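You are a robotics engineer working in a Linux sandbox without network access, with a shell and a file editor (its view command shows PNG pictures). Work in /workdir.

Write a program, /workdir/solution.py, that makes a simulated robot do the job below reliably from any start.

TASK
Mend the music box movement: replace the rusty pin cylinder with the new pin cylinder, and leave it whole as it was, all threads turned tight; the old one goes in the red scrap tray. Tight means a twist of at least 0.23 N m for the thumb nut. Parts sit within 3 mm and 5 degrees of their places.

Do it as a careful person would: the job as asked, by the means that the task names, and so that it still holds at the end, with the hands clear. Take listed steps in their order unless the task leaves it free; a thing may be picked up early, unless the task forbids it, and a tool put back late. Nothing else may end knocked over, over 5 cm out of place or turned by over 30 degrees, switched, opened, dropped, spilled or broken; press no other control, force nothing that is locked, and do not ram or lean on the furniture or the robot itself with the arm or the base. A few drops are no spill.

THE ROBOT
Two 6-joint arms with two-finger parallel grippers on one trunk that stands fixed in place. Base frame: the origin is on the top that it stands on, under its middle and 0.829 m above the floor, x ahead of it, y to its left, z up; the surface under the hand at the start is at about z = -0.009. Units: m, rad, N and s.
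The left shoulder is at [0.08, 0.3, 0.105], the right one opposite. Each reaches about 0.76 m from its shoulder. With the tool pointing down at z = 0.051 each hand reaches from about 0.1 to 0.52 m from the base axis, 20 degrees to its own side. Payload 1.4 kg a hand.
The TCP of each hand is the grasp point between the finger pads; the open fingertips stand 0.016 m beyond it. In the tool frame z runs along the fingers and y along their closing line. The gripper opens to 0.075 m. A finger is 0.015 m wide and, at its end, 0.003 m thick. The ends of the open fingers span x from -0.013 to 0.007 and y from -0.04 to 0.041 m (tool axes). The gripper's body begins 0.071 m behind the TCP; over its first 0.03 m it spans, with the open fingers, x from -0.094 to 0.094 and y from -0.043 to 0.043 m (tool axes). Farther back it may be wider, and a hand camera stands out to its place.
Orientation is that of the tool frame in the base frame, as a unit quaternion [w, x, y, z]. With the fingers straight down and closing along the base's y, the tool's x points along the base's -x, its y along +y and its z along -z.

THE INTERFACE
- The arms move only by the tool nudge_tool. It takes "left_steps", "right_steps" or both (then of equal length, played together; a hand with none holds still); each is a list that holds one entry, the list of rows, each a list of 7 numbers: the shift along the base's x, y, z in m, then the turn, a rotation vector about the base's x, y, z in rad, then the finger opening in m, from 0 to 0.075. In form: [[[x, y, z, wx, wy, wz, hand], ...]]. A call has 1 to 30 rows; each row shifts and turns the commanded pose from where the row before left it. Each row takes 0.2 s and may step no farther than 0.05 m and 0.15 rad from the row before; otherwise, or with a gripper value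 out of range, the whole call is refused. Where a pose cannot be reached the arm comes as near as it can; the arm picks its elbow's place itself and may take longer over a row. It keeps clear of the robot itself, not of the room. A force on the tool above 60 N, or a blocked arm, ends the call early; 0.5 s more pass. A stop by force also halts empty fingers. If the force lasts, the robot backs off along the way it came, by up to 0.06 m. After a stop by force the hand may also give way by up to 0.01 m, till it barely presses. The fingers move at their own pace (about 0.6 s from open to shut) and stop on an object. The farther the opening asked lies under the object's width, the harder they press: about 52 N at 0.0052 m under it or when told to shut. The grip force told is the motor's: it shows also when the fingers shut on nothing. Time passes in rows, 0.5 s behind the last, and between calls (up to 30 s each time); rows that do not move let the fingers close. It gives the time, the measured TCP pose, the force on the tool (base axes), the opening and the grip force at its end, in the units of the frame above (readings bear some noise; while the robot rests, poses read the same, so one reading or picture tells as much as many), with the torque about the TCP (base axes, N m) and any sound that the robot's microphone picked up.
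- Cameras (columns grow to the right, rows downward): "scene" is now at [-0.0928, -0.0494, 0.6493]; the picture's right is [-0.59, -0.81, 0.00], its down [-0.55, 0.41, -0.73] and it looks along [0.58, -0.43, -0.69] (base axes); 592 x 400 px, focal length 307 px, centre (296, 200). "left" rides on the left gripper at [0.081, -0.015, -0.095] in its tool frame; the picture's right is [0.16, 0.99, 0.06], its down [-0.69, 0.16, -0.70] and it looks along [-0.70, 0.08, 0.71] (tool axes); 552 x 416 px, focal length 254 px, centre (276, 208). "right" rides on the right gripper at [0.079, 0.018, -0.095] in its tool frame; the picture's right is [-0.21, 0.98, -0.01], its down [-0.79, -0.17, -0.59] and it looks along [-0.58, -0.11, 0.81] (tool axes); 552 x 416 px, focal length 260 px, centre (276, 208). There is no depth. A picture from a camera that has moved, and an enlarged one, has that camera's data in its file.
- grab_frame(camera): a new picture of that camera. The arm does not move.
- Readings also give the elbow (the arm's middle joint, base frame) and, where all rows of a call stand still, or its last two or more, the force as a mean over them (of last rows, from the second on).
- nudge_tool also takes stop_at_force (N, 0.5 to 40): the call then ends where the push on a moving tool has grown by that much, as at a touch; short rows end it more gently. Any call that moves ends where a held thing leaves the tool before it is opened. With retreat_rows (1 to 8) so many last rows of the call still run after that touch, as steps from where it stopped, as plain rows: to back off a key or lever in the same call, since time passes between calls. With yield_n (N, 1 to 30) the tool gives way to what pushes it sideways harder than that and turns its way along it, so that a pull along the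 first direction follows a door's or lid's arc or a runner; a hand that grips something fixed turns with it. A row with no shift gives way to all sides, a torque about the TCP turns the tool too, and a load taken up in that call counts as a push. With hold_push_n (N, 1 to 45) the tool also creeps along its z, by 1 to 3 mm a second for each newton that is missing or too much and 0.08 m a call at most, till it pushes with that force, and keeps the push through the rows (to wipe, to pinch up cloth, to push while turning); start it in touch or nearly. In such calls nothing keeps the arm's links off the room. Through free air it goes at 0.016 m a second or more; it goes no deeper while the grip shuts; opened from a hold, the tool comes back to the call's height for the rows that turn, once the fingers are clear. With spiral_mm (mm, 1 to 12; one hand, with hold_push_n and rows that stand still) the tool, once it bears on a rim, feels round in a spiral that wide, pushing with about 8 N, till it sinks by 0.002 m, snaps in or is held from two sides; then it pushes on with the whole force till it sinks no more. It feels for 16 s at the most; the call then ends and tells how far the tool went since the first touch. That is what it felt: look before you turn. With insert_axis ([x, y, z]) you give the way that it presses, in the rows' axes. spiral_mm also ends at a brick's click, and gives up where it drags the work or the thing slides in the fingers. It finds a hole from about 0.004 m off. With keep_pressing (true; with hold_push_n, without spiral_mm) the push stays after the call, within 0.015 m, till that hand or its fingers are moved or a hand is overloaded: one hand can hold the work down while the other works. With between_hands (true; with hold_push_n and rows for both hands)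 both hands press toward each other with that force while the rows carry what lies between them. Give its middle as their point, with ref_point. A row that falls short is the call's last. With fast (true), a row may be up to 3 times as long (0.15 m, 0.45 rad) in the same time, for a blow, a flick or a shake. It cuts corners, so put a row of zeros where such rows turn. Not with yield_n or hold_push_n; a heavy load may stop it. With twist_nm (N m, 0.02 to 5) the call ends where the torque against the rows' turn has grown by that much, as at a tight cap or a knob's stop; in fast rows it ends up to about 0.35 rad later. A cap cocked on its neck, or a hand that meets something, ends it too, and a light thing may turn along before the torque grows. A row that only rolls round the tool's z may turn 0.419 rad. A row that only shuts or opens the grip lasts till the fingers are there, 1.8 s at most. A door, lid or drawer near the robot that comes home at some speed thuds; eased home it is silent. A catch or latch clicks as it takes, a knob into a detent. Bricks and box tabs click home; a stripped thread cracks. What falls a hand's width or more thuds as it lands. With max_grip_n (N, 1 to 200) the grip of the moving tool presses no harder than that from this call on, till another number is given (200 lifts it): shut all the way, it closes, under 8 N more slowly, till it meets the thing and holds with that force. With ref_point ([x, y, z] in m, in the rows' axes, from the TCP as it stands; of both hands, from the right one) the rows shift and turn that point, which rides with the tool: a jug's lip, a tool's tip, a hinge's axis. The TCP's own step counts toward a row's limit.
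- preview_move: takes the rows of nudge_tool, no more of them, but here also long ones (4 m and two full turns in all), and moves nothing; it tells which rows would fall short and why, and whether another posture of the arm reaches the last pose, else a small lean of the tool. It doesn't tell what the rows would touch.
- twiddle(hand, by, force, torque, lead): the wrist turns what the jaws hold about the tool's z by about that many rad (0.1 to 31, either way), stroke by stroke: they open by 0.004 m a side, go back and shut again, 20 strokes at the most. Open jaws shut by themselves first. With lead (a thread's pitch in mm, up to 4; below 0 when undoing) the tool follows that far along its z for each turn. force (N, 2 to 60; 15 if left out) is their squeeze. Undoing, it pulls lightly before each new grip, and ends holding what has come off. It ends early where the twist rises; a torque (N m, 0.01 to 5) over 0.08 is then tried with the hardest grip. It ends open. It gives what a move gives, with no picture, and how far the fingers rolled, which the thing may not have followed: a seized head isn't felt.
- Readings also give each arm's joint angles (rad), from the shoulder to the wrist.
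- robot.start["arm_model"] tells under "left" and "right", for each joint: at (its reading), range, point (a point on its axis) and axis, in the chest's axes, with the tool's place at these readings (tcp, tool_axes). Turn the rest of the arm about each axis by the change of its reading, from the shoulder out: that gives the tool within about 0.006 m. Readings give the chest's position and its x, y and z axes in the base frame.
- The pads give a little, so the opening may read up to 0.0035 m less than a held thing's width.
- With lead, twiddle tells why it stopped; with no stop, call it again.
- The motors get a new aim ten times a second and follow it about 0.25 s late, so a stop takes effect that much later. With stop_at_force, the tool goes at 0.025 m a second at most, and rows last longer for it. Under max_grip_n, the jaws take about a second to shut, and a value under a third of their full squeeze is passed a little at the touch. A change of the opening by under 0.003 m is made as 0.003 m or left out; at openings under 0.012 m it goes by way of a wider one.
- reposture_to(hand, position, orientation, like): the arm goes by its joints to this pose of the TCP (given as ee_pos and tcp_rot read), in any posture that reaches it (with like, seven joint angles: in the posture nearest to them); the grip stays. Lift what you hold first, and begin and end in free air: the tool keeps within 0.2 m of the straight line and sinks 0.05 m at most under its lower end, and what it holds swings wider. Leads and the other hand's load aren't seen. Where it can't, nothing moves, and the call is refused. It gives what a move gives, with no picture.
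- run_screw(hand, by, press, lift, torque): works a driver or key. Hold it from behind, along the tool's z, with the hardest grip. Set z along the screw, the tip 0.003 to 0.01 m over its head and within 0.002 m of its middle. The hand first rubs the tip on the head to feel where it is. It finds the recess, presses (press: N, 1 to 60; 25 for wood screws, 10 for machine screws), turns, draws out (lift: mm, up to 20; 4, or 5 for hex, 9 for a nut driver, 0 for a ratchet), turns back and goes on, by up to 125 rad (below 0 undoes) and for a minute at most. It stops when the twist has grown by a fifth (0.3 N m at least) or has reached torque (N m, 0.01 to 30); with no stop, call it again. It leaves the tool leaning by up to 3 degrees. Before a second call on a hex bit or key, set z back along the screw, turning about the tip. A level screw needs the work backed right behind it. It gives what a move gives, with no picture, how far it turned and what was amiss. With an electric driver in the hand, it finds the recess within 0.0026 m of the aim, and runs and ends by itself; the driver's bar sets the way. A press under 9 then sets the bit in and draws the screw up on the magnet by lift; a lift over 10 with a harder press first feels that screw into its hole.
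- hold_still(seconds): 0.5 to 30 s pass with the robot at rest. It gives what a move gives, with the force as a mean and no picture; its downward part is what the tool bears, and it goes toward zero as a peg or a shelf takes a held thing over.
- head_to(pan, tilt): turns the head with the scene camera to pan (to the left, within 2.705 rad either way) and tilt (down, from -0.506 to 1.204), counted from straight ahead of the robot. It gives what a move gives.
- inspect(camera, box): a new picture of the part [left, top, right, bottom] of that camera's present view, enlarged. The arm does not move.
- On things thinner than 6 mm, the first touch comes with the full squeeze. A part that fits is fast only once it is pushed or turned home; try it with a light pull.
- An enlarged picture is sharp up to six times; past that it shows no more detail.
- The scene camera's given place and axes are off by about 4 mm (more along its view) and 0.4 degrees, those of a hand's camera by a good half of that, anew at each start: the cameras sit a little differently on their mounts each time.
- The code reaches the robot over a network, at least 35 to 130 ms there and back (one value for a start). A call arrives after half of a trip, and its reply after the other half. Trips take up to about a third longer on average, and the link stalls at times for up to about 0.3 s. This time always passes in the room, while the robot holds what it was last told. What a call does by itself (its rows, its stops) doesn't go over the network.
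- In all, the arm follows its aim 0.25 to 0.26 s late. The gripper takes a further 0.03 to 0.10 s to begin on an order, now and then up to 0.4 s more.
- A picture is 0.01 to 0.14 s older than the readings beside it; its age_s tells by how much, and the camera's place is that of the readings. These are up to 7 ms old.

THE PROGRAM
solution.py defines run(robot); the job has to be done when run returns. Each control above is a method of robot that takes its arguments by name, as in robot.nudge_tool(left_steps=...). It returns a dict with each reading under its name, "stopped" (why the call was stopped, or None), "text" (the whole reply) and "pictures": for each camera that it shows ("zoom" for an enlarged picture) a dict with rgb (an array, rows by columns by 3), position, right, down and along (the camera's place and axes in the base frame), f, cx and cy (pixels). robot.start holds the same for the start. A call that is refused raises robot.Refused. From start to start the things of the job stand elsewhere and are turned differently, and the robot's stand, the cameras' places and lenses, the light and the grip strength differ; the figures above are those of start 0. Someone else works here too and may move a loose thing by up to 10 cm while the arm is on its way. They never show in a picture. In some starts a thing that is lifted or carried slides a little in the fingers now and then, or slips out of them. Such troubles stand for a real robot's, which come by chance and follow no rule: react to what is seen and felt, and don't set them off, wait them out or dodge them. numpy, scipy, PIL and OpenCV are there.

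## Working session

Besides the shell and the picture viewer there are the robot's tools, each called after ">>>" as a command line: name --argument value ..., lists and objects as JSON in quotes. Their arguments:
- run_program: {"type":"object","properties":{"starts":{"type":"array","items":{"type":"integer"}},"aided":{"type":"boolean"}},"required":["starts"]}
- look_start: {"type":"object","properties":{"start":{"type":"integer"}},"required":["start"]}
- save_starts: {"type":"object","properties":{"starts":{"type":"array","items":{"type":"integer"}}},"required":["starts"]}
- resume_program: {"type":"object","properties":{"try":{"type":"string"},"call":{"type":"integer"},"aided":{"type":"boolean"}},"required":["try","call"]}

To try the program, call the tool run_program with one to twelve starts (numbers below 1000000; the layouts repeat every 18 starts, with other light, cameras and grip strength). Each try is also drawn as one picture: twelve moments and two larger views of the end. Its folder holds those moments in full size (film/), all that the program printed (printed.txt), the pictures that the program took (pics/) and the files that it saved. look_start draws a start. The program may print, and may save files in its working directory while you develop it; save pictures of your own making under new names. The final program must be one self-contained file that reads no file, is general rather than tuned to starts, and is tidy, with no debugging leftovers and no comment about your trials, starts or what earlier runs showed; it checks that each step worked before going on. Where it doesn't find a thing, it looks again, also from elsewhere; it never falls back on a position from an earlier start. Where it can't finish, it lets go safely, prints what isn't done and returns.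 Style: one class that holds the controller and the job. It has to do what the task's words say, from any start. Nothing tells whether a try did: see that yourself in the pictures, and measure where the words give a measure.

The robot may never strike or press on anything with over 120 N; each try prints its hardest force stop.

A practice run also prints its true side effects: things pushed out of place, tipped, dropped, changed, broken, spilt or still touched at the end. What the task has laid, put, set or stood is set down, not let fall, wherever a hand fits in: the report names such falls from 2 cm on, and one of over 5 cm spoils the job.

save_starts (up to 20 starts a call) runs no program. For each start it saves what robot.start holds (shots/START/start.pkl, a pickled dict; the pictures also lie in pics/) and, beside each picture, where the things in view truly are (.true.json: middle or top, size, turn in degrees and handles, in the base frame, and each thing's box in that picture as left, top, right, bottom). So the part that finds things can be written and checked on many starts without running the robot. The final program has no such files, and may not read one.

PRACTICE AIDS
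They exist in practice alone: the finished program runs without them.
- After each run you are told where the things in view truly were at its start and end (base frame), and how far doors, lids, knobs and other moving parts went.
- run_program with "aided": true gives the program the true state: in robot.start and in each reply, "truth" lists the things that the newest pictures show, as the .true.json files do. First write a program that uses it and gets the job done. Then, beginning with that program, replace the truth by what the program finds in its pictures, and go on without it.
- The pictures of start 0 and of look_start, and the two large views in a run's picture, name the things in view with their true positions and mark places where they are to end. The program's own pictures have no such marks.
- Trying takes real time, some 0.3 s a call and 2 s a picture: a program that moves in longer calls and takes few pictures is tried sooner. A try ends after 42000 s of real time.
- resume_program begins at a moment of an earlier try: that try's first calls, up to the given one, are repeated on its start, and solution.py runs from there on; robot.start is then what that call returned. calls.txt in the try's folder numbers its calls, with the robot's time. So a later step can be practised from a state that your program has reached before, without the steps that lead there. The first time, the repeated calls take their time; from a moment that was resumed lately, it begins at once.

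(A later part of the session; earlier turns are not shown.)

```bash
cd /workdir && sed -n 248,366p src/d_job.py
```

```text
        if name in CYLINDERS:
            handy = self.bearing(board) + np.array([0, np.pi])
        anyhow = np.r_[handy[0] + np.array([0, np.pi]), yaw_of(board) + np.arange(8) * np.pi / 4]
        for yaws, least in ((handy, 0.002), (anyhow, -0.01)):
            spots = np.array([flat(carry(board, (x, y, 0)), yaw) for yaw in yaws
                              for x in np.arange(-0.1, 0.01, 0.004) for y in np.arange(-0.17, 0.18, 0.01)])
            own, hand = (np.array([carry(spot, points) for spot in spots]) for points in outlines)
            gap = np.min([(rim - np.abs(carry(inverse(board), own)[..., :2])).min((1, 2)), clearance(own, bodies),
                          KDTree(clutter).query(own)[0].min(1)], 0)
            gap[gap > least] = np.minimum(gap[gap > least], clearance(hand[gap > least], bodies) + 0.003)
            merit = np.minimum(gap, 0.014) - 0.02 * length(spots[:, :2, 3] - self.frame(name)[:2, 3])
            for index in np.argsort(-merit):
                if gap[index] > least and self.reaches(shifted(spots[index] @ stance @ grip, 0.03 * UP)):
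                    self.log('parking', name, (inverse(board) @ spots[index])[:2, 3] * 1000, 'gap %.1f' % (gap[index] * 1000), len(clutter), 'lean %d yaw %d' % (np.degrees(np.arccos(-grip[2, 2] * .99999)), np.degrees(yaw_of(spots[index]))))  # DEV
                    return spots[index] @ stance
        raise RuntimeError(f"there is no room for the {name} on the board")

    # ------------------------------------------------------------ handling

    def close_in(self, name, grip, tolerance=1.5 * MM):
        """Centres the open fingers on a part, from above if they are far off. Gives what is left to correct."""
        for attempt in range(6):
            self.see(name)
            goal = self.level(name) @ grip
            shift, spin = np.split(between(self.frame("hand"), goal), 2)
            if length(shift * [1, 1, 0.7]) < tolerance + 0.4 * MM * attempt and abs(spin[2]) < 0.12:
                return np.r_[shift, 0, 0, 0]
            if length(shift) > 0.007:
                self.go(drawn_back(self.frame("hand"), 0.025))
                self.settle(drawn_back(goal, 0.022), 0.003)
            self.settle(goal)
        self.blocked.append(goal)
        raise LookupError(f"the fingers do not get round the {name}")

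    def reach(self, name, grip):
        """Brings the open fingers round a part, looking at it on the way."""
        self.arm.opening = self.opening(name)
        self.travel(drawn_back(self.level(name) @ grip, 0.03))
        if self.holder(name) == "movement":
            self.see(name, self.sight())
        else:
            self.see(name, shift=0.004, lean=0.02, yaw=0.05)
        over = drawn_back(self.level(name) @ grip, 0.022)
        if length(between(self.frame("hand"), over)[:2]) > 0.003:
            self.settle(over, 0.003)
        self.settle(self.level(name) @ grip)

    def lift(self, name):
        self.note(name, self.frame(name), "hand")
        self.glide(PARTS[name].way_in[0] - PARTS[name].loose + 0.002)

    def pick_up(self, name, grip):
        if grip is None:
            raise LookupError(f"no hand can take the {name} as it seems to lie")
        self.reach(name, grip)
        self.close_in(name, grip)
        self.play([0], max_grip_n=40)
        if self.reading("opening") > self.width(name) + 1.2 * MM:
            self.blocked.append(self.frame("hand"))
            self.let_go(name, self.holder(name))
            raise LookupError(f"the fingers caught something besides the {name}")
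        self.lift(name)
        self.see_held(name)

    def see_held(self, name):
        """Measures how a part sits in the fingers."""
        return self.measure(name, lean=0.03, yaw=0.03) or self.measure(name, shift=0.004, lean=0.15, yaw=0.15)

    def hand_for(self, name, target=pose()):
        """The hand's pose that brings the held part to the target. With a nut, the hand takes the target's heading."""
        grip = inverse(self.things[name][1])
        return target @ flat(0, -yaw_of(grip) if name in NUTS else 0) @ grip

    def let_go(self, name, holder):
        self.note(name, self.frame(name), holder)
        self.play([self.ease(), self.opening(name)], fast=True)
        self.go(shifted(self.frame("aim"), 0.03 * UP), pace=0.012)

    def touch_down(self, depth):
        """Lowers the hand by that much at most, and tells whether something came to bear it."""
        for _ in range(int(depth / 0.004)):
            if self.ease()[2] > 0.0055:
                return True
            self.play([rise(-0.004)])
        return False

    def set_down(self, name, target):
        self.travel(self.hand_for(name, shifted(target, 0.016 * UP)))
        self.see_held(name)
        self.go(*(self.hand_for(name, shifted(target, height * UP)) for height in (0.01, -0.006)), pace=0.004)
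        self.touch_down(0.02)
        self.let_go(name, "room")
        self.see(name, shift=0.003, lean=0.03, yaw=0.05)

    def park(self, name):
        self.travel(self.above(self.hand_for(name, self.parking(name, self.hand_for(name), np.empty((0, 3))))))
        self.see_held(name)
        view = self.look()
        self.measure("board", view, shift=0.004)
        self.spot_tray(view)
        self.set_down(name, self.parking(name, self.hand_for(name), self.clutter(view)))

    def line_up(self, name, offset):
        """Holds a part at this offset from its seat."""
        for _ in range(5):
            if not self.sight():
                self.overlook()
                self.travel(self.hand_for(name, self.seat(name) @ offset))
            self.see_held(name)
            miss = self.misfit(name, self.seat(name) @ offset)
            self.log('LINE', miss[:3] * 1000, np.degrees(miss[3:]))  # DEV
            if length(miss * [1, 1, 0.2, 0.01, 0.01, 0.05]) < 0.85 * MM:
                return
            self.settle(self.hand_for(name, self.seat(name) @ offset))

    def sinks(self, name):
        """Lowers a part into its seat, and looks whether all of it went in."""
        way_in = PARTS[name].way_in
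        for upper, lower in zip(way_in, way_in[1:]):
```

View /workdir/runs/064_start162/film.png

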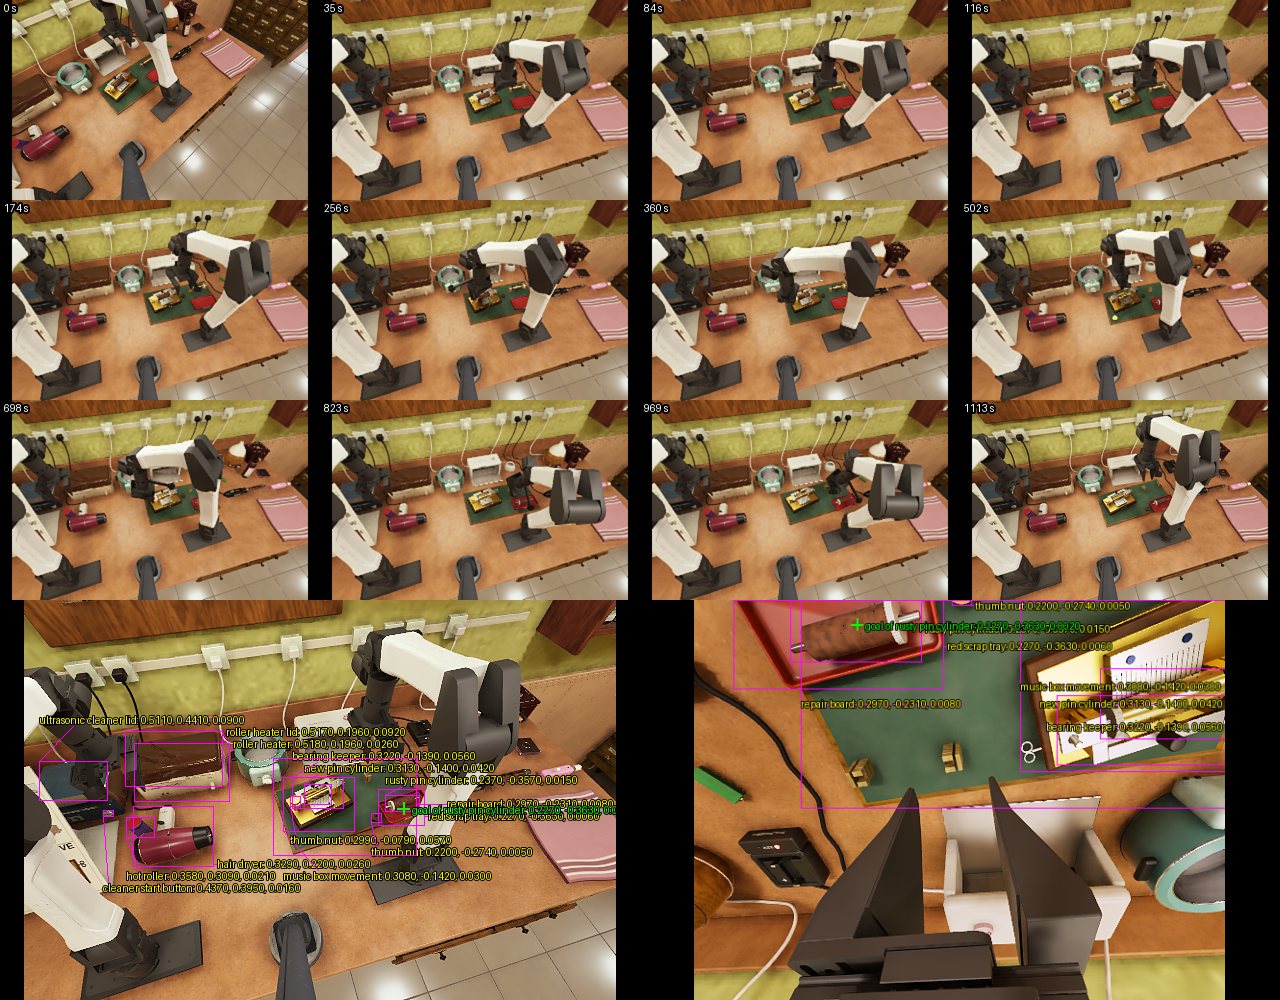

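```bash
cd /workdir && ls runs/064_start162/pics | grep png | wc -l && ls runs/064_start162/pics | grep png | tail -130 | tr '\n' ' ' && echo && sed -n '380,470p' runs/064_start162/calls.txt | cut -c1-170; cat tools/show.py | head -40
```

```text
226
284_zoom.png 287_zoom.png 290_zoom.png 292_zoom.png 293_zoom.png 297_zoom.png 298_zoom.png 300_zoom.png 301_zoom.png 303_zoom.png 304_zoom.png 307_zoom.png 309_zoom.png 311_zoom.png 313_zoom.png 317_zoom.png 319_zoom.png 320_zoom.png 323_zoom.png 324_zoom.png 326_zoom.png 327_zoom.png 329_zoom.png 330_zoom.png 332_zoom.png 333_zoom.png 337_zoom.png 341_zoom.png 345_zoom.png 350_zoom.png 354_zoom.png 358_zoom.png 363_zoom.png 367_zoom.png 371_zoom.png 376_zoom.png 381_zoom.png 382_zoom.png 384_zoom.png 386_zoom.png 396_zoom.png 397_zoom.png 400_zoom.png 406_zoom.png 407_zoom.png 409_zoom.png 417_zoom.png 418_zoom.png 421_zoom.png 423_zoom.png 432_zoom.png 433_zoom.png 435_zoom.png 443_zoom.png 445_zoom.png 447_zoom.png 448_zoom.png 451_zoom.png 453_zoom.png 455_zoom.png 458_zoom.png 462_zoom.png 464_zoom.png 466_zoom.png 468_zoom.png 470_zoom.png 474_zoom.png 475_zoom.png 477_zoom.png 479_zoom.png 481_zoom.png 483_zoom.png 489_zoom.png 493_zoom.png 496_zoom.png 498_zoom.png 500_zoom.png 502_zoom.png 505_zoom.png 506_zoom.png 508_zoom.png 510_zoom.png 512_zoom.png 514_zoom.png 518_zoom.png 524_zoom.png 528_zoom.png 531_zoom.png 533_zoom.png 535_zoom.png 538_zoom.png 539_zoom.png 541_zoom.png 543_zoom.png 545_zoom.png 548_zoom.png 553_zoom.png 557_zoom.png 559_zoom.png 561_zoom.png 563_zoom.png 565_zoom.png 568_zoom.png 569_zoom.png 571_zoom.png 574_zoom.png 576_zoom.png 578_zoom.png 580_zoom.png 582_zoom.png 583_zoom.png 585_zoom.png 587_zoom.png 589_zoom.png 591_zoom.png 593_zoom.png 596_zoom.png 597_zoom.png 599_zoom.png 600_zoom.png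 601_zoom.png 603_zoom.png 608_zoom.png 610_zoom.png 611_zoom.png 613_zoom.png 615_zoom.png 617_zoom.png 619_zoom.png 624_zoom.png 
380 745.0 s nudge_tool
381 745.8 s nudge_tool
382 746.6 s nudge_tool
383 747.5 s nudge_tool
384 748.3 s nudge_tool
385 749.2 s nudge_tool
386 751.0 s nudge_tool
387 751.1 s inspect
388 754.8 s inspect
389 758.1 s nudge_tool
390 758.3 s inspect
391 760.2 s nudge_tool
392 761.0 s nudge_tool
393 761.9 s nudge_tool
394 762.7 s nudge_tool
395 763.5 s nudge_tool
396 764.4 s nudge_tool
397 766.2 s nudge_tool
398 766.3 s inspect
399 774.1 s nudge_tool
400 774.2 s inspect
401 776.7 s nudge_tool
402 776.8 s inspect
403 777.4 s inspect
404 779.5 s nudge_tool
405 779.6 s inspect
406 782.1 s nudge_tool
407 782.2 s inspect
408 785.6 s nudge_tool
409 785.8 s inspect
410 789.8 s nudge_tool
411 793.2 s nudge_tool
412 793.4 s inspect
413 797.1 s nudge_tool
414 800.2 s nudge_tool
415 803.2 s nudge_tool
416 803.4 s inspect
417 807.2 s nudge_tool
418 807.3 s inspect
419 811.1 s nudge_tool
420 811.3 s inspect
421 815.0 s nudge_tool
422 815.2 s inspect
423 818.9 s nudge_tool
424 819.1 s inspect
425 822.9 s nudge_tool
426 825.8 s nudge_tool
427 825.9 s inspect
428 826.5 s inspect
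429 829.0 s nudge_tool
430 829.1 s inspect
431 831.2 s nudge_tool
432 831.3 s inspect
433 834.5 s nudge_tool
434 834.6 s inspect
435 838.8 s nudge_tool
436 839.0 s inspect
437 842.8 s nudge_tool
438 845.9 s nudge_tool
439 849.3 s nudge_tool
440 852.4 s nudge_tool
441 855.4 s nudge_tool
442 855.5 s inspect
443 859.2 s nudge_tool
444 862.3 s nudge_tool
445 865.3 s nudge_tool
446 865.4 s inspect
447 869.1 s nudge_tool
448 869.3 s inspect
449 873.0 s nudge_tool
450 873.1 s inspect
451 876.8 s nudge_tool
452 876.9 s inspect
453 880.6 s nudge_tool
454 880.8 s inspect
455 884.5 s nudge_tool
456 887.5 s nudge_tool
457 887.6 s inspect
458 890.1 s inspect
459 892.6 s nudge_tool
460 892.8 s inspect
461 894.8 s nudge_tool
462 894.9 s inspect
463 898.1 s nudge_tool
464 898.2 s inspect
465 901.8 s nudge_tool
466 902.0 s inspect
467 906.5 s nudge_tool
468 909.5 s nudge_tool
469 912.6 s nudge_tool
470 912.7 s inspect
import sys; sys.path.insert(0,'/workdir/tools')
from shapefit import *
def lv(f):
    d=pickle.load(open(f,'rb')); v=d['view']; v['tones']=cv2.GaussianBlur(v['rgb'].astype(np.float32),(0,0),0.7)@TONES; v['d']=d; v['file']=f; return v
if __name__=='__main__':
    exec(open('/workdir/src/b_parts.py').read()); exec(open('/workdir/src/c_job.py').read())
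    run=glob.glob('/workdir/runs/'+sys.argv[1]+('' if 'start' in sys.argv[1] else '*'))[0]; cols=int(sys.argv[2]); sc=float(sys.argv[3]); ims=[]
    for a in sys.argv[4:]:
        if ':' in a: r,a=a.split(':'); run=glob.glob('/workdir/runs/'+r)[0]
        raw=a.endswith('r'); v=lv('%s/v%03d.pkl'%(run,int(a.rstrip('r'))))
        im=draw(v,[] if raw else [(v['d']['tray'] if n=='tray' else scaled(SHAPES.get(n,NUT),v['d']['scale']),f) for n,f in v['d']['at'].items() if n!='tray']+[(fingers(v['d']['opening']),v['d']['tool'])],sc); cv2.putText(im,a,(4,16),0,.6,(0,255,255),2); ims.append(im)
    sheet(ims,cols,'/workdir/pics/a.png')
```

```bash
cd /workdir && sed -n 1,330p src/c_job.py
```

```text
# ---------------------------------------------------------------- the job

NUTS = ("key side nut", "far side nut")
CYLINDERS = ("rusty cylinder", "new cylinder")
SHAPES = {"board": BOARD, "movement": MOVEMENT, "keeper": KEEPER,
          **dict.fromkeys(NUTS, NUT), **dict.fromkeys(CYLINDERS, CYLINDER)}
# seat: a part's place in the movement; loose: how far over that it rests unscrewed; way_in: the heights through which
# it is lowered; end: how far from its middle it bears; handle: the middle of what the fingers hold; width: how wide
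# that is; deep: how far past it the fingertips go.
PARTS = {
    "keeper": part(seat=(0, 0, 46.4), loose=0, way_in=(21, 8, -3), end=63, handle=(22.85, 0, 12.7), width=11, deep=4.5),
    **{name: part(seat=(0, 63 * s, 63.3), loose=5.75, way_in=(17, 2.5), end=0, handle=(0, 0, -4.8), width=23.9,
                  deep=3.2) for name, s in zip(NUTS, SIDES)},
    **{name: part(seat=(0, 0, 42.4), loose=0, way_in=(11, -3), end=45, handle=(0, 0, 0), width=22.8, deep=5.5)
       for name in CYLINDERS}}
# How a fallen part may lie: its turn about its own x and y.
TUMBLES = {"keeper": [*((0, tilt) for tilt in np.linspace(-0.9, 0.9, 7)), (0.25, 0), (-0.25, 0), (0, np.pi / 2)],
           **dict.fromkeys(NUTS, [(0, tilt) for tilt in np.linspace(0, np.pi, 7)]),
           **dict.fromkeys(CYLINDERS, [(tilt, 0) for tilt in np.linspace(-0.72, 0.72, 7)])}
# The half turns after which a part looks much the same.
FLIPS = {"keeper": [(np.pi, 0, 0), (0, 0, np.pi)], **dict.fromkeys(NUTS, [(np.pi, 0, 0)]),
         **dict.fromkeys(CYLINDERS, [(0, 0, np.pi)])}
BAR = np.array([22.85, 27, 2.1]) * MM  # a place on the keeper's bar
CRADLE = np.array([48.2, -119.3, 22.2]) * MM
PITCH = 1 * MM / (2 * np.pi)  # the threads' rise for each radian
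# N m over a nut's idle twist: under what it still runs freely, the least that is taken as tight, and what is tried for
FREE, TIGHT, TWIST = 0.13, 0.28, 0.44
ROLL = 2.04  # how far the wrist is rolled either way
LEAN = 0.72  # how far the hand leans to right a fallen part
CLEAR = 0.112  # the hand's height over the mat on its ways
SEEN = 0.5  # the share of an outline that a picture has to bear out
PLAY = np.array([5, 11, 0, -14, 10, 11, 9]) * 1e-3  # how far friction lets each joint trail (rad)
STIFFNESS = np.array([80, 80, 80, 80, 40, 10, 10])  # of each joint (N m / rad)
DOUBT = np.array([1, 1, 0, 1, 4, 4, 4, 1, 1, 1])  # how far each joint, and the arm's foot along x, y, z, may read wrong
REST = np.zeros(6)


def rise(height):
    return np.r_[height * UP, 0, 0, 0]


def divided(step, most):
    """A step in equal parts, each so many plain rows long at most."""
    count = 1 + int(max(length(step[:3]) / 0.0495, length(step[3:]) / 0.1495) / most)
    return [step / count] * count


def error_effects(jacobian):
    """The tool's shift and turn for an error in each of the doubtful readings."""
    return np.c_[jacobian, np.eye(6, 3)] * DOUBT


class Repair:
    def __init__(self, robot):
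        self.robot = robot
        self.arms = {side: SimpleNamespace(side=side, model=robot.start["arm_model"][side], offsets=0 * DOUBT, push=0,
                                           lens=make_view(robot.start["pictures"][side]), opening=0.06, ready=False)
                     for side in ("right", "left")}
        self.arm = self.arms["right"]
        self.take(robot.start)
        for arm in self.arms.values():
            arm.aim, arm.home = arm.read, shifted(arm.read, (-0.08, 0, 0.02))
            arm.mount = arm.given_mount = inverse(arm.read) @ arm.lens["camera"]
        self.scene = make_view(robot.start["pictures"]["scene"])
        self.things = {}  # name: what holds it, and its pose there
        self.blocked = []  # poses that the hand did not get to
        self.twists = {}  # what each nut was tightened with
        self.scale, self.mat, self.tray = 1.0, 0.004, None

    # ------------------------------------------------------------ the arms

    def take(self, reply):
        self.reply = reply
        for side, arm in self.arms.items():
            axes = Rotation.from_quat(np.roll(reply[side + "_tcp_rot"], -1)).as_matrix()
            arm.read = pose(reply[side + "_ee_pos"], axes)
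            arm.jacobian = self.chain(arm.model, reply[side + "_joint angles"])[1]

    def reading(self, name):
        return self.reply[f"{self.arm.side}_{name}"]

    def chain(self, model, angles):
        """The tool's pose at these joint angles, and its shift and turn for a turn of each joint."""
        frame, axes, points = pose(self.reply["chest position"]), [], []
        turns = turn(np.subtract(angles, model["at"])[:, None] * model["axis"])
        for axis, point, spin in zip(model["axis"], model["point"], turns):
            axes.append(frame[:3, :3] @ axis)
            points.append(carry(frame, point))
            frame = frame @ pose(point - spin @ point, spin)
        tool = frame @ pose(model["tcp"], np.transpose(model["tool_axes"]))
        return tool, np.c_[np.cross(axes, tool[:3, 3] - points), axes].T

    def outward(self, frame):
        return frame[:2, 3] - self.arm.model["point"][0][:2]

    def bearing(self, frame):
        """The heading at which the wrist has as much room to roll either way."""
        return np.arctan2(*self.outward(frame)[::-1])

    def error(self, jacobian):
        """The shift and turn from the pose as read to the true one, in a posture with this jacobian."""
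        return np.reshape(error_effects(jacobian) @ self.arm.offsets, (2, 3))

    def believe(self, hand):
        """Takes this as the hand's true pose."""
        change = np.linalg.pinv(error_effects(self.arm.jacobian)) @ between(self.frame("hand"), hand)
        self.arm.offsets = self.arm.offsets + change

    def heading(self, frame):
        return self.bearing(frame) + wrap(yaw_of(frame) - self.bearing(frame))

    def roll(self, frame):
        return self.heading(frame) - self.bearing(frame @ pose(WRIST))

    def posture(self, frame):
        """With the hand truly at this pose: what the arm reads, its jacobian, and whether it gets there."""
        model = self.arm.model
        limits = 0.99 * np.transpose(model["range"])
        angles = np.array([self.bearing(frame @ pose(WRIST)), *model["at"][1:6], -self.roll(frame)])
        for _ in range(10):
            angles = np.clip(angles, *limits)
            tool, jacobian = self.chain(model, angles)
            read = shifted(frame, *-self.error(jacobian))
            miss = between(tool, read)
            if length(miss) < 0.001:
                hand, wrist = length([self.outward(read), self.outward(read @ pose(WRIST))])
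                return read, jacobian, hand > (0.15 if abs(angles[6]) > 0.8 else 0.165) and wrist > 0.13
            angles = angles + np.clip(np.linalg.pinv(jacobian) @ miss, -0.5, 0.5)
        return read, jacobian, False

    def as_read(self, frame):
        return self.posture(frame)[0]

    def reaches(self, frame):
        read, _, reached = self.posture(frame)
        return reached and abs(self.roll(read)) < ROLL + 0.02

    def feasible(self, frame):
        """The pose with the wrist rolled no farther than it goes, and leant outward as far as the arm needs."""
        roll = self.roll(self.as_read(frame))
        frame = shifted(frame, 0, (np.clip(roll, -ROLL, ROLL) - roll) * UP)
        if length(self.outward(frame)) < 0.3:
            return frame
        axis = np.cross([*unit(self.outward(frame)), 0], UP)
        return next(filter(self.reaches, (shifted(frame, 0, a * axis) for a in np.arange(0, 0.7, 0.04))), frame)

    # ------------------------------------------------------------ moving

    def command(self, aim, push):
        """The pose to ask for, so that the soft joints press the hand down with that force at its aim."""
        if not push:
            return aim
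        jacobian = self.posture(aim)[1]
        return shifted(aim, *np.split(-push * jacobian @ (jacobian[2] / STIFFNESS), 2))

    def play(self, rows, **options):
        """Runs rows, each a step of the hand, a new opening of the fingers or a new push. Tells why they stopped."""
        arm, steps = self.arm, []
        aim, opening, push = arm.aim, arm.opening, arm.push
        command = self.command(aim, push)
        for row in rows:
            if np.isscalar(row):
                opening = row
            elif isinstance(row, dict):
                push = row["push"]
            else:
                aim = shifted(aim, row[:3], row[3:])
            before, command = command, self.command(aim, push)
            for step in divided(between(before, command), 3 if options.get("fast") else 1):
                steps.append([*map(float, step.round(9)), float(opening)])
        self.take(self.robot.nudge_tool(**{arm.side + "_steps": [steps]}, **options))
        astray = self.reply["stopped"] or "out of reach" in self.reply["text"]
        arm.aim, arm.opening, arm.push = (arm.read, opening, 0) if astray else (aim, opening, push)
        for name in self.held():
            if self.reading("opening") < PARTS[name].width - 0.009:
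                self.note(name, self.frame(name), "room")
                raise LookupError(f"the {name} slipped out of the fingers")
        return self.reply["stopped"]

    def way(self, *goals, pace=0.03):
        """Rows that lead the hand through these poses, shifting it by the pace in each at most."""
        aims, start = [self.arm.aim], self.frame("aim")
        for end in goals:
            roll = self.heading(end) - self.heading(start)
            shift, lean = np.split(between(shifted(start, 0, roll * UP), end), 2)
            count = int(np.ceil(max(1, length(shift) / pace, (abs(roll) + length(lean)) / 0.3)))
            for share in np.arange(1, count + 1) / count:
                frame = shifted(shifted(start, share * shift, share * roll * UP), 0, share * lean)
                aims.append(self.as_read(self.feasible(frame)))
            start = end
        return [step for a, b in zip(aims, aims[1:]) for step in divided(between(a, b), 2.2)]

    def quiver(self, frame, first=2.2, count=10):
        """Rows of a fading to and fro at this pose, which frees the joints from their friction."""
        swings = np.r_[0, np.linspace(first, 0.8, count) * (-1) ** np.arange(count, 0, -1), 0]
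        return list(np.outer(np.diff(swings), self.posture(frame)[1] @ PLAY))

    def go(self, *goals, pace=0.03):
        rows = self.way(*goals, pace=pace)
        while rows and not self.play(rows[:30], fast=True):
            del rows[:30]

    def above(self, frame):
        return shifted(frame, max(self.mat + CLEAR - frame[2, 3], 0) * UP)

    def travel(self, goal):
        """Up, across and down to a pose in free air. A miss beyond what friction allows is an error in the aim."""
        self.go(self.above(self.frame("hand")), self.above(goal), goal)
        miss = self.ease()[:3]
        if length(self.reading("ft_force")) < 10:
            self.arm.aim = shifted(self.arm.aim, miss - np.clip(miss, -0.007, 0.007))

    def ease(self):
        """A row that takes all push and twist off the hand."""
        return between(self.arm.aim, self.arm.read)

    def settle(self, goal, tolerance=1.3 * MM):
        """Brings the hand to rest at a pose. Unless something is in the way, the miss shows where it really aims."""
        for _ in range(3):
            self.play(self.way(goal, pace=0.008) + self.quiver(goal), fast=True)
            miss = self.ease()
            self.log('settle', miss[:3] * 1000, np.degrees(miss[3:]), 'F%.1f' % length(self.reading("ft_force")))  # DEV
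            if length(self.reading("ft_force")) > 4 and length(miss[:3]) > 0.003:
                return
            self.arm.aim = shifted(self.arm.aim, np.clip(0.6 * miss[:3], -0.003, 0.003), 0.5 * miss[3:])
            if length(between(self.frame("hand"), goal)[:3] * [1, 1, 0.5]) < tolerance:
                return

    def glide(self, height):
        """Straight up or down, slowly, and quivering so that the hand keeps to the line."""
        goal = shifted(self.frame("aim"), height * UP)
        rows = self.way(goal, pace=max(0.002, abs(height) / 25)) + [REST] * 2
        self.play(np.add(rows, self.quiver(goal, 1.0, len(rows) - 1)), fast=True)

    def hover(self, frame):
        """Takes the hand over a place, or as near to that as suits the arm."""
        outward = self.outward(frame)
        frame = shifted(frame, [*unit(outward) * np.clip(length(outward), 0.2, 0.43) - outward, 0])
        self.travel(pose((*frame[:2, 3], self.mat + CLEAR), hand_down(self.bearing(frame))))

    def use(self, side):
        """Goes on with that arm. At first it learns how its camera sits and how far its joints read wrong."""
        if self.arm.side != side and self.arm.ready:
            self.travel(self.arm.home)
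        self.arm = self.arms[side]
        if not self.arm.ready:
            self.hover(self.frame("movement"))
            self.calibrate()
            self.overlook()
            self.arm.ready = True

    # ------------------------------------------------------------ where things are

    @staticmethod
    def need(result, trouble):
        if not result:
            raise RuntimeError(trouble)
        return result

    def frame(self, name):
        if name == "room":
            return np.eye(4)
        if name in ("hand", "aim"):
            return shifted(self.arm.read if name == "hand" else self.arm.aim, *self.error(self.arm.jacobian))
        holder, local = self.things[name]
        return self.frame(holder) @ local

    def holder(self, name):
        return self.things[name][0]

    def held(self):
        return [name for name in self.things if self.holder(name) == "hand"]

    def note(self, name, frame, holder=None):
        holder = holder or self.holder(name)
        self.things[name] = holder, inverse(self.frame(holder)) @ frame

    def shape(self, name):
        return self.tray if name == "tray" else scaled(SHAPES[name], self.scale)

    def seat(self, name, height=0.0):
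        return self.frame("movement") @ pose(PARTS[name].seat * self.scale + height * UP)

    def level(self, name):
        """A part's pose, taken as level unless it clearly leans."""
        frame = self.frame(name)
        return frame if frame[2, 2] < 0.99 and self.holder(name) == "room" else flat(frame[:3, 3], yaw_of(frame))

    def stance(self, name, spin=(0, 0, 0)):
        """The pose of a part that is turned like this and rests on the ground at the origin."""
        frame = pose(axes=turn(spin))
        return shifted(frame, -corners(self.shape(name), frame)[:, 2].min() * UP)

    def height(self, name):
        """How far a part is over its seat."""
        return self.frame(name)[2, 3] - self.seat(name)[2, 3]

    def misfit(self, name, target):
        """Shift and turn from a part to a target, without the turn of a round part about its own axis."""
        frame = self.frame(name)
        miss = between(frame, target)
        if name != "keeper":
            axis = 2 if name in NUTS else 1
            miss[3:] = np.cross(frame[:3, axis], target[:3, axis])
        return miss

    def bodies(self, *but):
        return [(self.shape(name), self.frame(name)) for name in self.things if name not in but]

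    def screens(self, name):
        """What may hide a thing."""
        return self.bodies(name, "board", "tray") + [(fingers(self.reading("opening")), self.frame("hand"))]

    def obstacles(self, *but):
        return self.bodies("board", *but) + [(self.shape("board")[2:] + AROUND, self.frame("board")),
                                             (scaled(KEY, self.scale), self.frame("movement"))]

    # ------------------------------------------------------------ seeing

    def look(self, points=None, margin=0.008, scene=False):
        """A new picture, enlarged to these points."""
        arm = self.arm
        lens = self.scene if scene else {**arm.lens, "camera": self.frame("hand") @ arm.mount}
        pixels = np.array([[0, 0], lens["size"]])
        if points is not None:
            around = np.reshape(points, (-1, 1, 3)) + margin * np.array(oblong(-1, 1, -1, 1, 0))
            pixels = np.clip(project(lens, around.reshape(-1, 3)), *pixels)
        size = np.round(lens["size"] * np.clip(np.max(np.ptp(pixels, axis=0) / lens["size"]), 1 / 6, 1))
```

```bash
cd /workdir && sed -n 330,509p src/c_job.py
```

```text
        size = np.round(lens["size"] * np.clip(np.max(np.ptp(pixels, axis=0) / lens["size"]), 1 / 6, 1))
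        corner = np.clip(np.round((pixels.max(0) + pixels.min(0) - size) / 2), 0, lens["size"] - size)
        cutout = [int(edge) for edge in (*corner, *corner + size)]
        reply = self.robot.inspect(camera="scene" if scene else arm.side, box=cutout)
        view = make_view(reply["pictures"]["zoom"])
        if not scene:
            arm.read = view["camera"] @ inverse(arm.given_mount)
            view["camera"] = self.frame("hand") @ arm.mount
        return view

    def face(self, point):
        x, y, z = point - self.scene["camera"][:3, 3]
        self.take(self.robot.head_to(pan=float(np.arctan2(y, x)), tilt=float(min(np.arctan2(-z, np.hypot(x, y)), 1.2))))
        self.take(self.robot.hold_still(seconds=0.5))
        self.scene = make_view(self.robot.grab_frame(camera="scene")["pictures"]["scene"])

    def calibrate(self):
        """Finds the camera's place on the hand from how it sees the fingers."""
        shape = fingers(self.reading("opening"), True)
        view = {**self.look(corners(shape, self.frame("hand")), 0.004), "camera": self.arm.given_mount}
        starts = search(view, shape, [np.eye(4)], 0.008, level=False)
        found, support = best_fit(view, shape, starts, [0.003] * 3 + [1e-5] * 3, (), np.eye(4))
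        self.log('calib', found[:3, 3] * 1000, round(support, 2))  # DEV
        if support > 0.4:
            self.arm.mount = inverse(found) @ self.arm.given_mount

    def match(self, view, name, leeway):
        """The pose near the known one at which the view shows a thing best, and how well it shows there."""
        shape, known = self.shape(name), self.frame(name)
        ray = unit(known[:3, 3] - view["camera"][:3, 3])
        found, support = known, 0.0
        for share in (1, 0.4, 0.25):
            spins = np.linspace(-1, 1, 5 + 2 * int(share * leeway[5] / 0.08)) if leeway[5] > 0.04 else [0]
            self.note(name, found)
            others, starts = self.screens(name), [found]
            for depth in np.arange(-2, 3) * share * leeway[2]:
                guesses = [shifted(found, depth * ray, share * spin * leeway[5] * UP) for spin in spins]
                starts += search(view, shape, guesses, 3 * share * leeway[0], others, 2, False)
            found, support = max((found, support), best_fit(view, shape, starts, leeway, others, known), key=second)
            if not 0.3 < support < SEEN + 0.12:
                break
        self.note(name, known)
        d = between(known, found); self.log(name[:8], d[:3] * 1000, np.degrees(d[3:]), 'S%.2f' % support + '*' * (share < 1), 'hand', (inverse(self.frame("hand")) @ found)[:3, 3] * 1000)  # DEV
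        return found, support

    def sight(self, shift=0.004, lean=0.015):
        """Looks at the movement. It stands level, so what differs in height and lean is the arm's error.

        When an arm sees it for the first time, all that differs is taken as that arm's error.
        """
        view = self.look(corners(self.shape("movement"), self.frame("movement")), 2.5 * shift)
        found, support = self.match(view, "movement", np.repeat([shift, lean], 3))
        if support < SEEN + 0.15:
            wider = self.match(view, "movement", [0.012, 0.012, shift, 2 * lean, 2 * lean, 0.4])
            found, support = max((found, support), wider, key=second)
        if support < SEEN + 0.06:
            return None
        if self.arm.ready:
            self.note("movement", flat((*found[:2, 3], self.mat), yaw_of(found)))
        self.believe(self.frame("movement") @ inverse(found) @ self.frame("hand"))
        view["camera"] = self.frame("hand") @ self.arm.mount
        return view

    def overlook(self):
        """Looks at the movement from above. If it is gone from there, the head's camera looks for it."""
        for _ in range(3):
            self.hover(self.frame("movement") @ pose((-0.02, 0, 0)))
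            view = self.sight(0.008, 0.02 if self.arm.ready else 0.06)
            if view:
                return view
            self.travel(self.arm.home)
            self.find_movement()
        raise RuntimeError("the hand's camera does not show the movement")

    def measure(self, name, view=None, shift=0.002, lean=0.002, yaw=0.02):
        """Corrects a part's pose from a picture. Tells how well it showed, or 0 if it did not."""
        own = view is None
        view = view or self.look(corners(self.shape(name), self.frame(name)), 0.004 + 3 * shift)
        leeway = [shift, shift, min(shift, 0.003), lean, lean, 0.001 if name in NUTS else yaw]
        found, support = self.match(view, name, leeway)
        if support < SEEN:
            return 0.0
        if own and self.holder(name) == "movement":
            slide = between(self.frame(name), found)[:3] * [1, 1, 0]
            self.note("movement", shifted(self.frame("movement"), slide))
        self.note(name, found)
        return support

    # ------------------------------------------------------------ finding

    def find_mat(self):
        for side in (-0.15, 0.25, -0.5):
            self.face(np.array([0.33, side, 0]))
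            mats = [patch for patch in patches(self.scene, green(cv2.blur(self.scene["rgb"], (3, 3))), self.mat)
                    if 0.1 < patch[1] < 0.3 and 0.15 < patch[2] < 0.6 and length(patch[0][:2, 3]) < 0.65]
            if mats:
                return max(mats, key=lambda patch: patch[3])[0]
        raise RuntimeError("the repair board is not in sight")

    def find_movement(self):
        """Finds the movement on the mat with the head's camera, and its size from the height that it seems to have."""
        mat, shape = self.find_mat(), self.shape("movement")
        for name in self.things:
            if self.holder(name) == "movement":
                shape = shape + placed(self.shape(name), self.things[name][1])
        leeway = [0.02, 0.02, 0.03, 0.005, 0.005, 0.1]
        spots = [mat @ pose((x, y, 0)) for x in (-0.05, 0.05) for y in np.arange(-2, 3) * 0.1]
        for yaws in (np.arange(-3, 4) * 0.1, np.arange(63) * 0.1):
            view = self.look(carry(mat, oblong(-0.13, 0.2, -0.26, 0.26, 0)), scene=True)
            starts = search(view, shape, [spot @ flat(0, yaw) for spot in spots for yaw in yaws], 0.06, count=6)
            found, support = best_fit(view, shape, starts, leeway, ())
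            self.log('scene movement', found[:3, 3] * 1000, round(support, 2))  # DEV
            view = self.look(corners(shape, found), 0.015, scene=True)
            eye = view["camera"][:3, 3]
            guesses = [shifted(found, share * (found[:3, 3] - eye)) for share in (-0.03, -0.015, 0, 0.015, 0.03)]
            found, support = best_fit(view, shape, search(view, shape, guesses, 0.01, level=False), leeway, ())
            self.log('scene movement', found[:3, 3] * 1000, round(support, 2))  # DEV
            if support > SEEN:
                share = (eye[2] - self.mat) / (eye[2] - found[2, 3])
                self.note("movement", flat(eye + share * (found[:3, 3] - eye), yaw_of(found)), "room")
                return share
        raise RuntimeError("the movement is not in sight")

    def find_board(self):
        mat, shape, others = self.find_mat(), self.shape("board"), self.bodies("board")
        for yaws in (np.arange(-3, 4) * 0.015, np.arange(-30, 31) * 0.02):
            view = self.look(carry(mat, oblong(-0.13, 0.15, -0.26, 0.26, 0)), scene=True)
            guesses = [mat @ flat(0, end + yaw) @ pose((0, y, 0))
                       for y in (-0.06, -0.02, 0.02, 0.06) for end in (0, np.pi) for yaw in yaws]
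            starts = search(view, shape, guesses, 0.03, others, 6)
            found, support = best_fit(view, shape, starts, [0.01, 0.01, 0.002, 0.005, 0.005, 0.03], others)
            self.log('scene board', found[:3, 3] * 1000, np.degrees([yaw_of(found)]), round(support, 2))  # DEV
            if support > SEEN:
                break
        self.need(support > 0.6 * SEEN, "the repair board's edges are not in sight")
        self.note("board", flat((*found[:2, 3], self.mat), yaw_of(found)), "room")
        return view

    def spot_tray(self, view):
        """Looks for a red patch of the tray's size. Its hue depends on the camera, so several are tried."""
        hue, saturation, _ = cv2.split(cv2.cvtColor(np.float32(cv2.blur(view["rgb"], (3, 3))), cv2.COLOR_RGB2HSV))
        trays = [(frame, width, span) for limit in range(-4, 24, 3)
                 for frame, width, span, area in patches(view, ((hue + 30) % 360 < limit + 30) & (saturation > 0.4),
                                                         self.mat + 0.014)
                 if 0.055 < width < 0.098 and 0.11 < span < 0.175 and area > 0.88 * width * span
                 and length(frame[:2, 3] - self.frame("board")[:2, 3]) < 0.28
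                 and length(frame[:2, 3] - self.frame("movement")[:2, 3]) > 0.07]
        self.log('tray', len(trays), [np.r_[t[0][:2, 3] * 1000, np.degrees(yaw_of(t[0])), t[1] * 1000, t[2] * 1000] for t in trays[len(trays) // 2:][:1]])  # DEV
        if trays:
            frame, width, span = trays[len(trays) // 2]
            self.tray = open_box(width / 2 / MM, span / 2 / MM, 17, 3)
            self.note("tray", flat((*frame[:2, 3], self.mat), yaw_of(frame)), "room")
        return bool(trays)

    def lookouts(self, name):
        """Hovers where a thing was seen last, then over the board and round it."""
        spots = [self.frame(name)] if name in self.things else []
        spots += [self.frame("board") @ pose((x, y, 0)) for x, y in (
            (-0.03, -0.11), (0.06, -0.11), (-0.06, 0.08), (0.04, 0.08), (-0.02, -0.2), (-0.13, 0), (0, 0.2))]
        for spot in spots:
            self.hover(spot)
            yield spot

    def find_tray(self):
        for _ in self.lookouts("tray"):
            if self.spot_tray(self.look()) or self.spot_tray(self.look(self.frame("board")[:3, 3], 0.25, scene=True)):
                return
        raise RuntimeError("the scrap tray is not in sight")

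    def survey(self):
        for name in ("keeper", "rusty cylinder", *NUTS):
            self.things[name] = "movement", pose(PARTS[name].seat)
        self.scale *= self.find_movement()
        for name in ("keeper", "rusty cylinder", *NUTS):
            self.note(name, self.seat(name))
        self.spot_tray(self.find_board())
        self.note("new cylinder", self.frame("board") @ pose(CRADLE * self.scale), "room")
        self.use("right")
        if "tray" not in self.things:
            self.find_tray()
```

```bash
cd /workdir && cat > tools/zs.py <<'E'
import sys, cv2, numpy as np, glob
run, cols, sc = sys.argv[1], int(sys.argv[2]), float(sys.argv[3])
ims=[]
for a in sys.argv[4:]:
    f=glob.glob('/workdir/runs/%s/pics/%03d_*.png'%(run,int(a)))[0]
    im=cv2.resize(cv2.imread(f),(int(552*sc),int(416*sc)),interpolation=cv2.INTER_AREA); cv2.putText(im,a,(4,16),0,.6,(0,255,255),2); ims.append(im)
while len(ims)%cols: ims.append(0*ims[0])
cv2.imwrite('/workdir/pics/a.png',np.vstack([np.hstack(ims[i:i+cols]) for i in range(0,len(ims),cols)]))
E
ls runs/064_start162/pics | grep png | head -100 | sed 's/_zoom.png//' | tr '\n' ' '; python3 tools/zs.py 064_start162 5 0.5 435 443 445 447 448 451 453 455 458 462 464 466 468 470 474 475 477 479 481 483
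```

```text
000_left.png 000_right.png 000_scene.png 003_scene.png 004 005 008_scene.png 009 011 013 016 018 021 027 029 035 040 045 051 056 062 067 072 077 082 087 092 097 098 102 103 106 108 110 112 115 117 123 125 126 128 131 133 134 136 139 141 146 149 153 158 163 168 172 177 182 186 191 195 201 202 204 205 207 211 213 217 220 222 223 225 230 232 234 237 239 241 247 249 250 252 253 255 257 260 263 264 268 269 271 272 274 275 277 278 282 284 287 290 292 
```

View /workdir/pics/a.png

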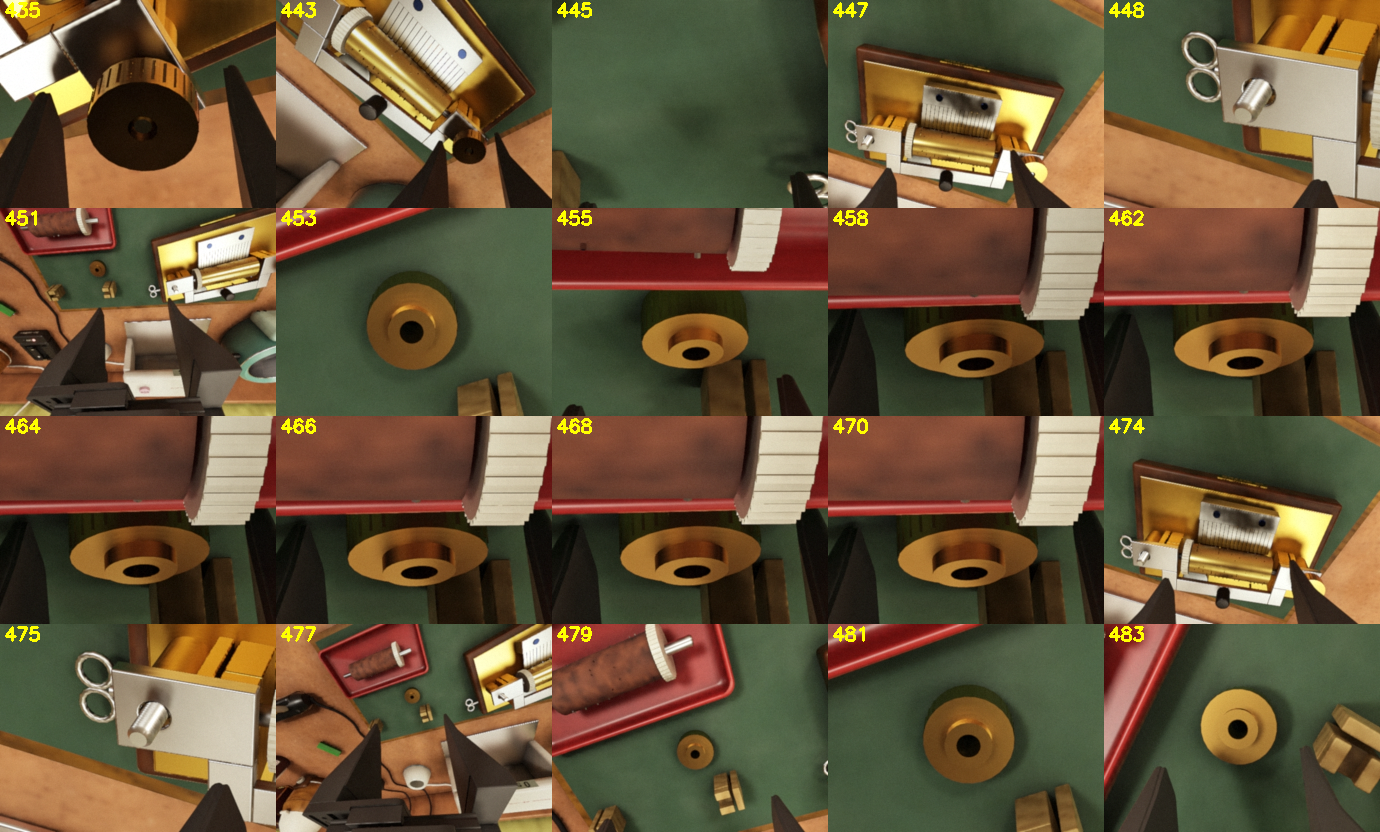

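```bash
cd /workdir && python3 tools/zs.py 064_start162 6 0.42 483 489 493 496 502 508 510 512 514 518 524 528 535 541 543 545 548 553 557 565 571 574 576 578 580 585 587 589 591 593 599 603 608 613 617 624
```

```text
(no output)
```

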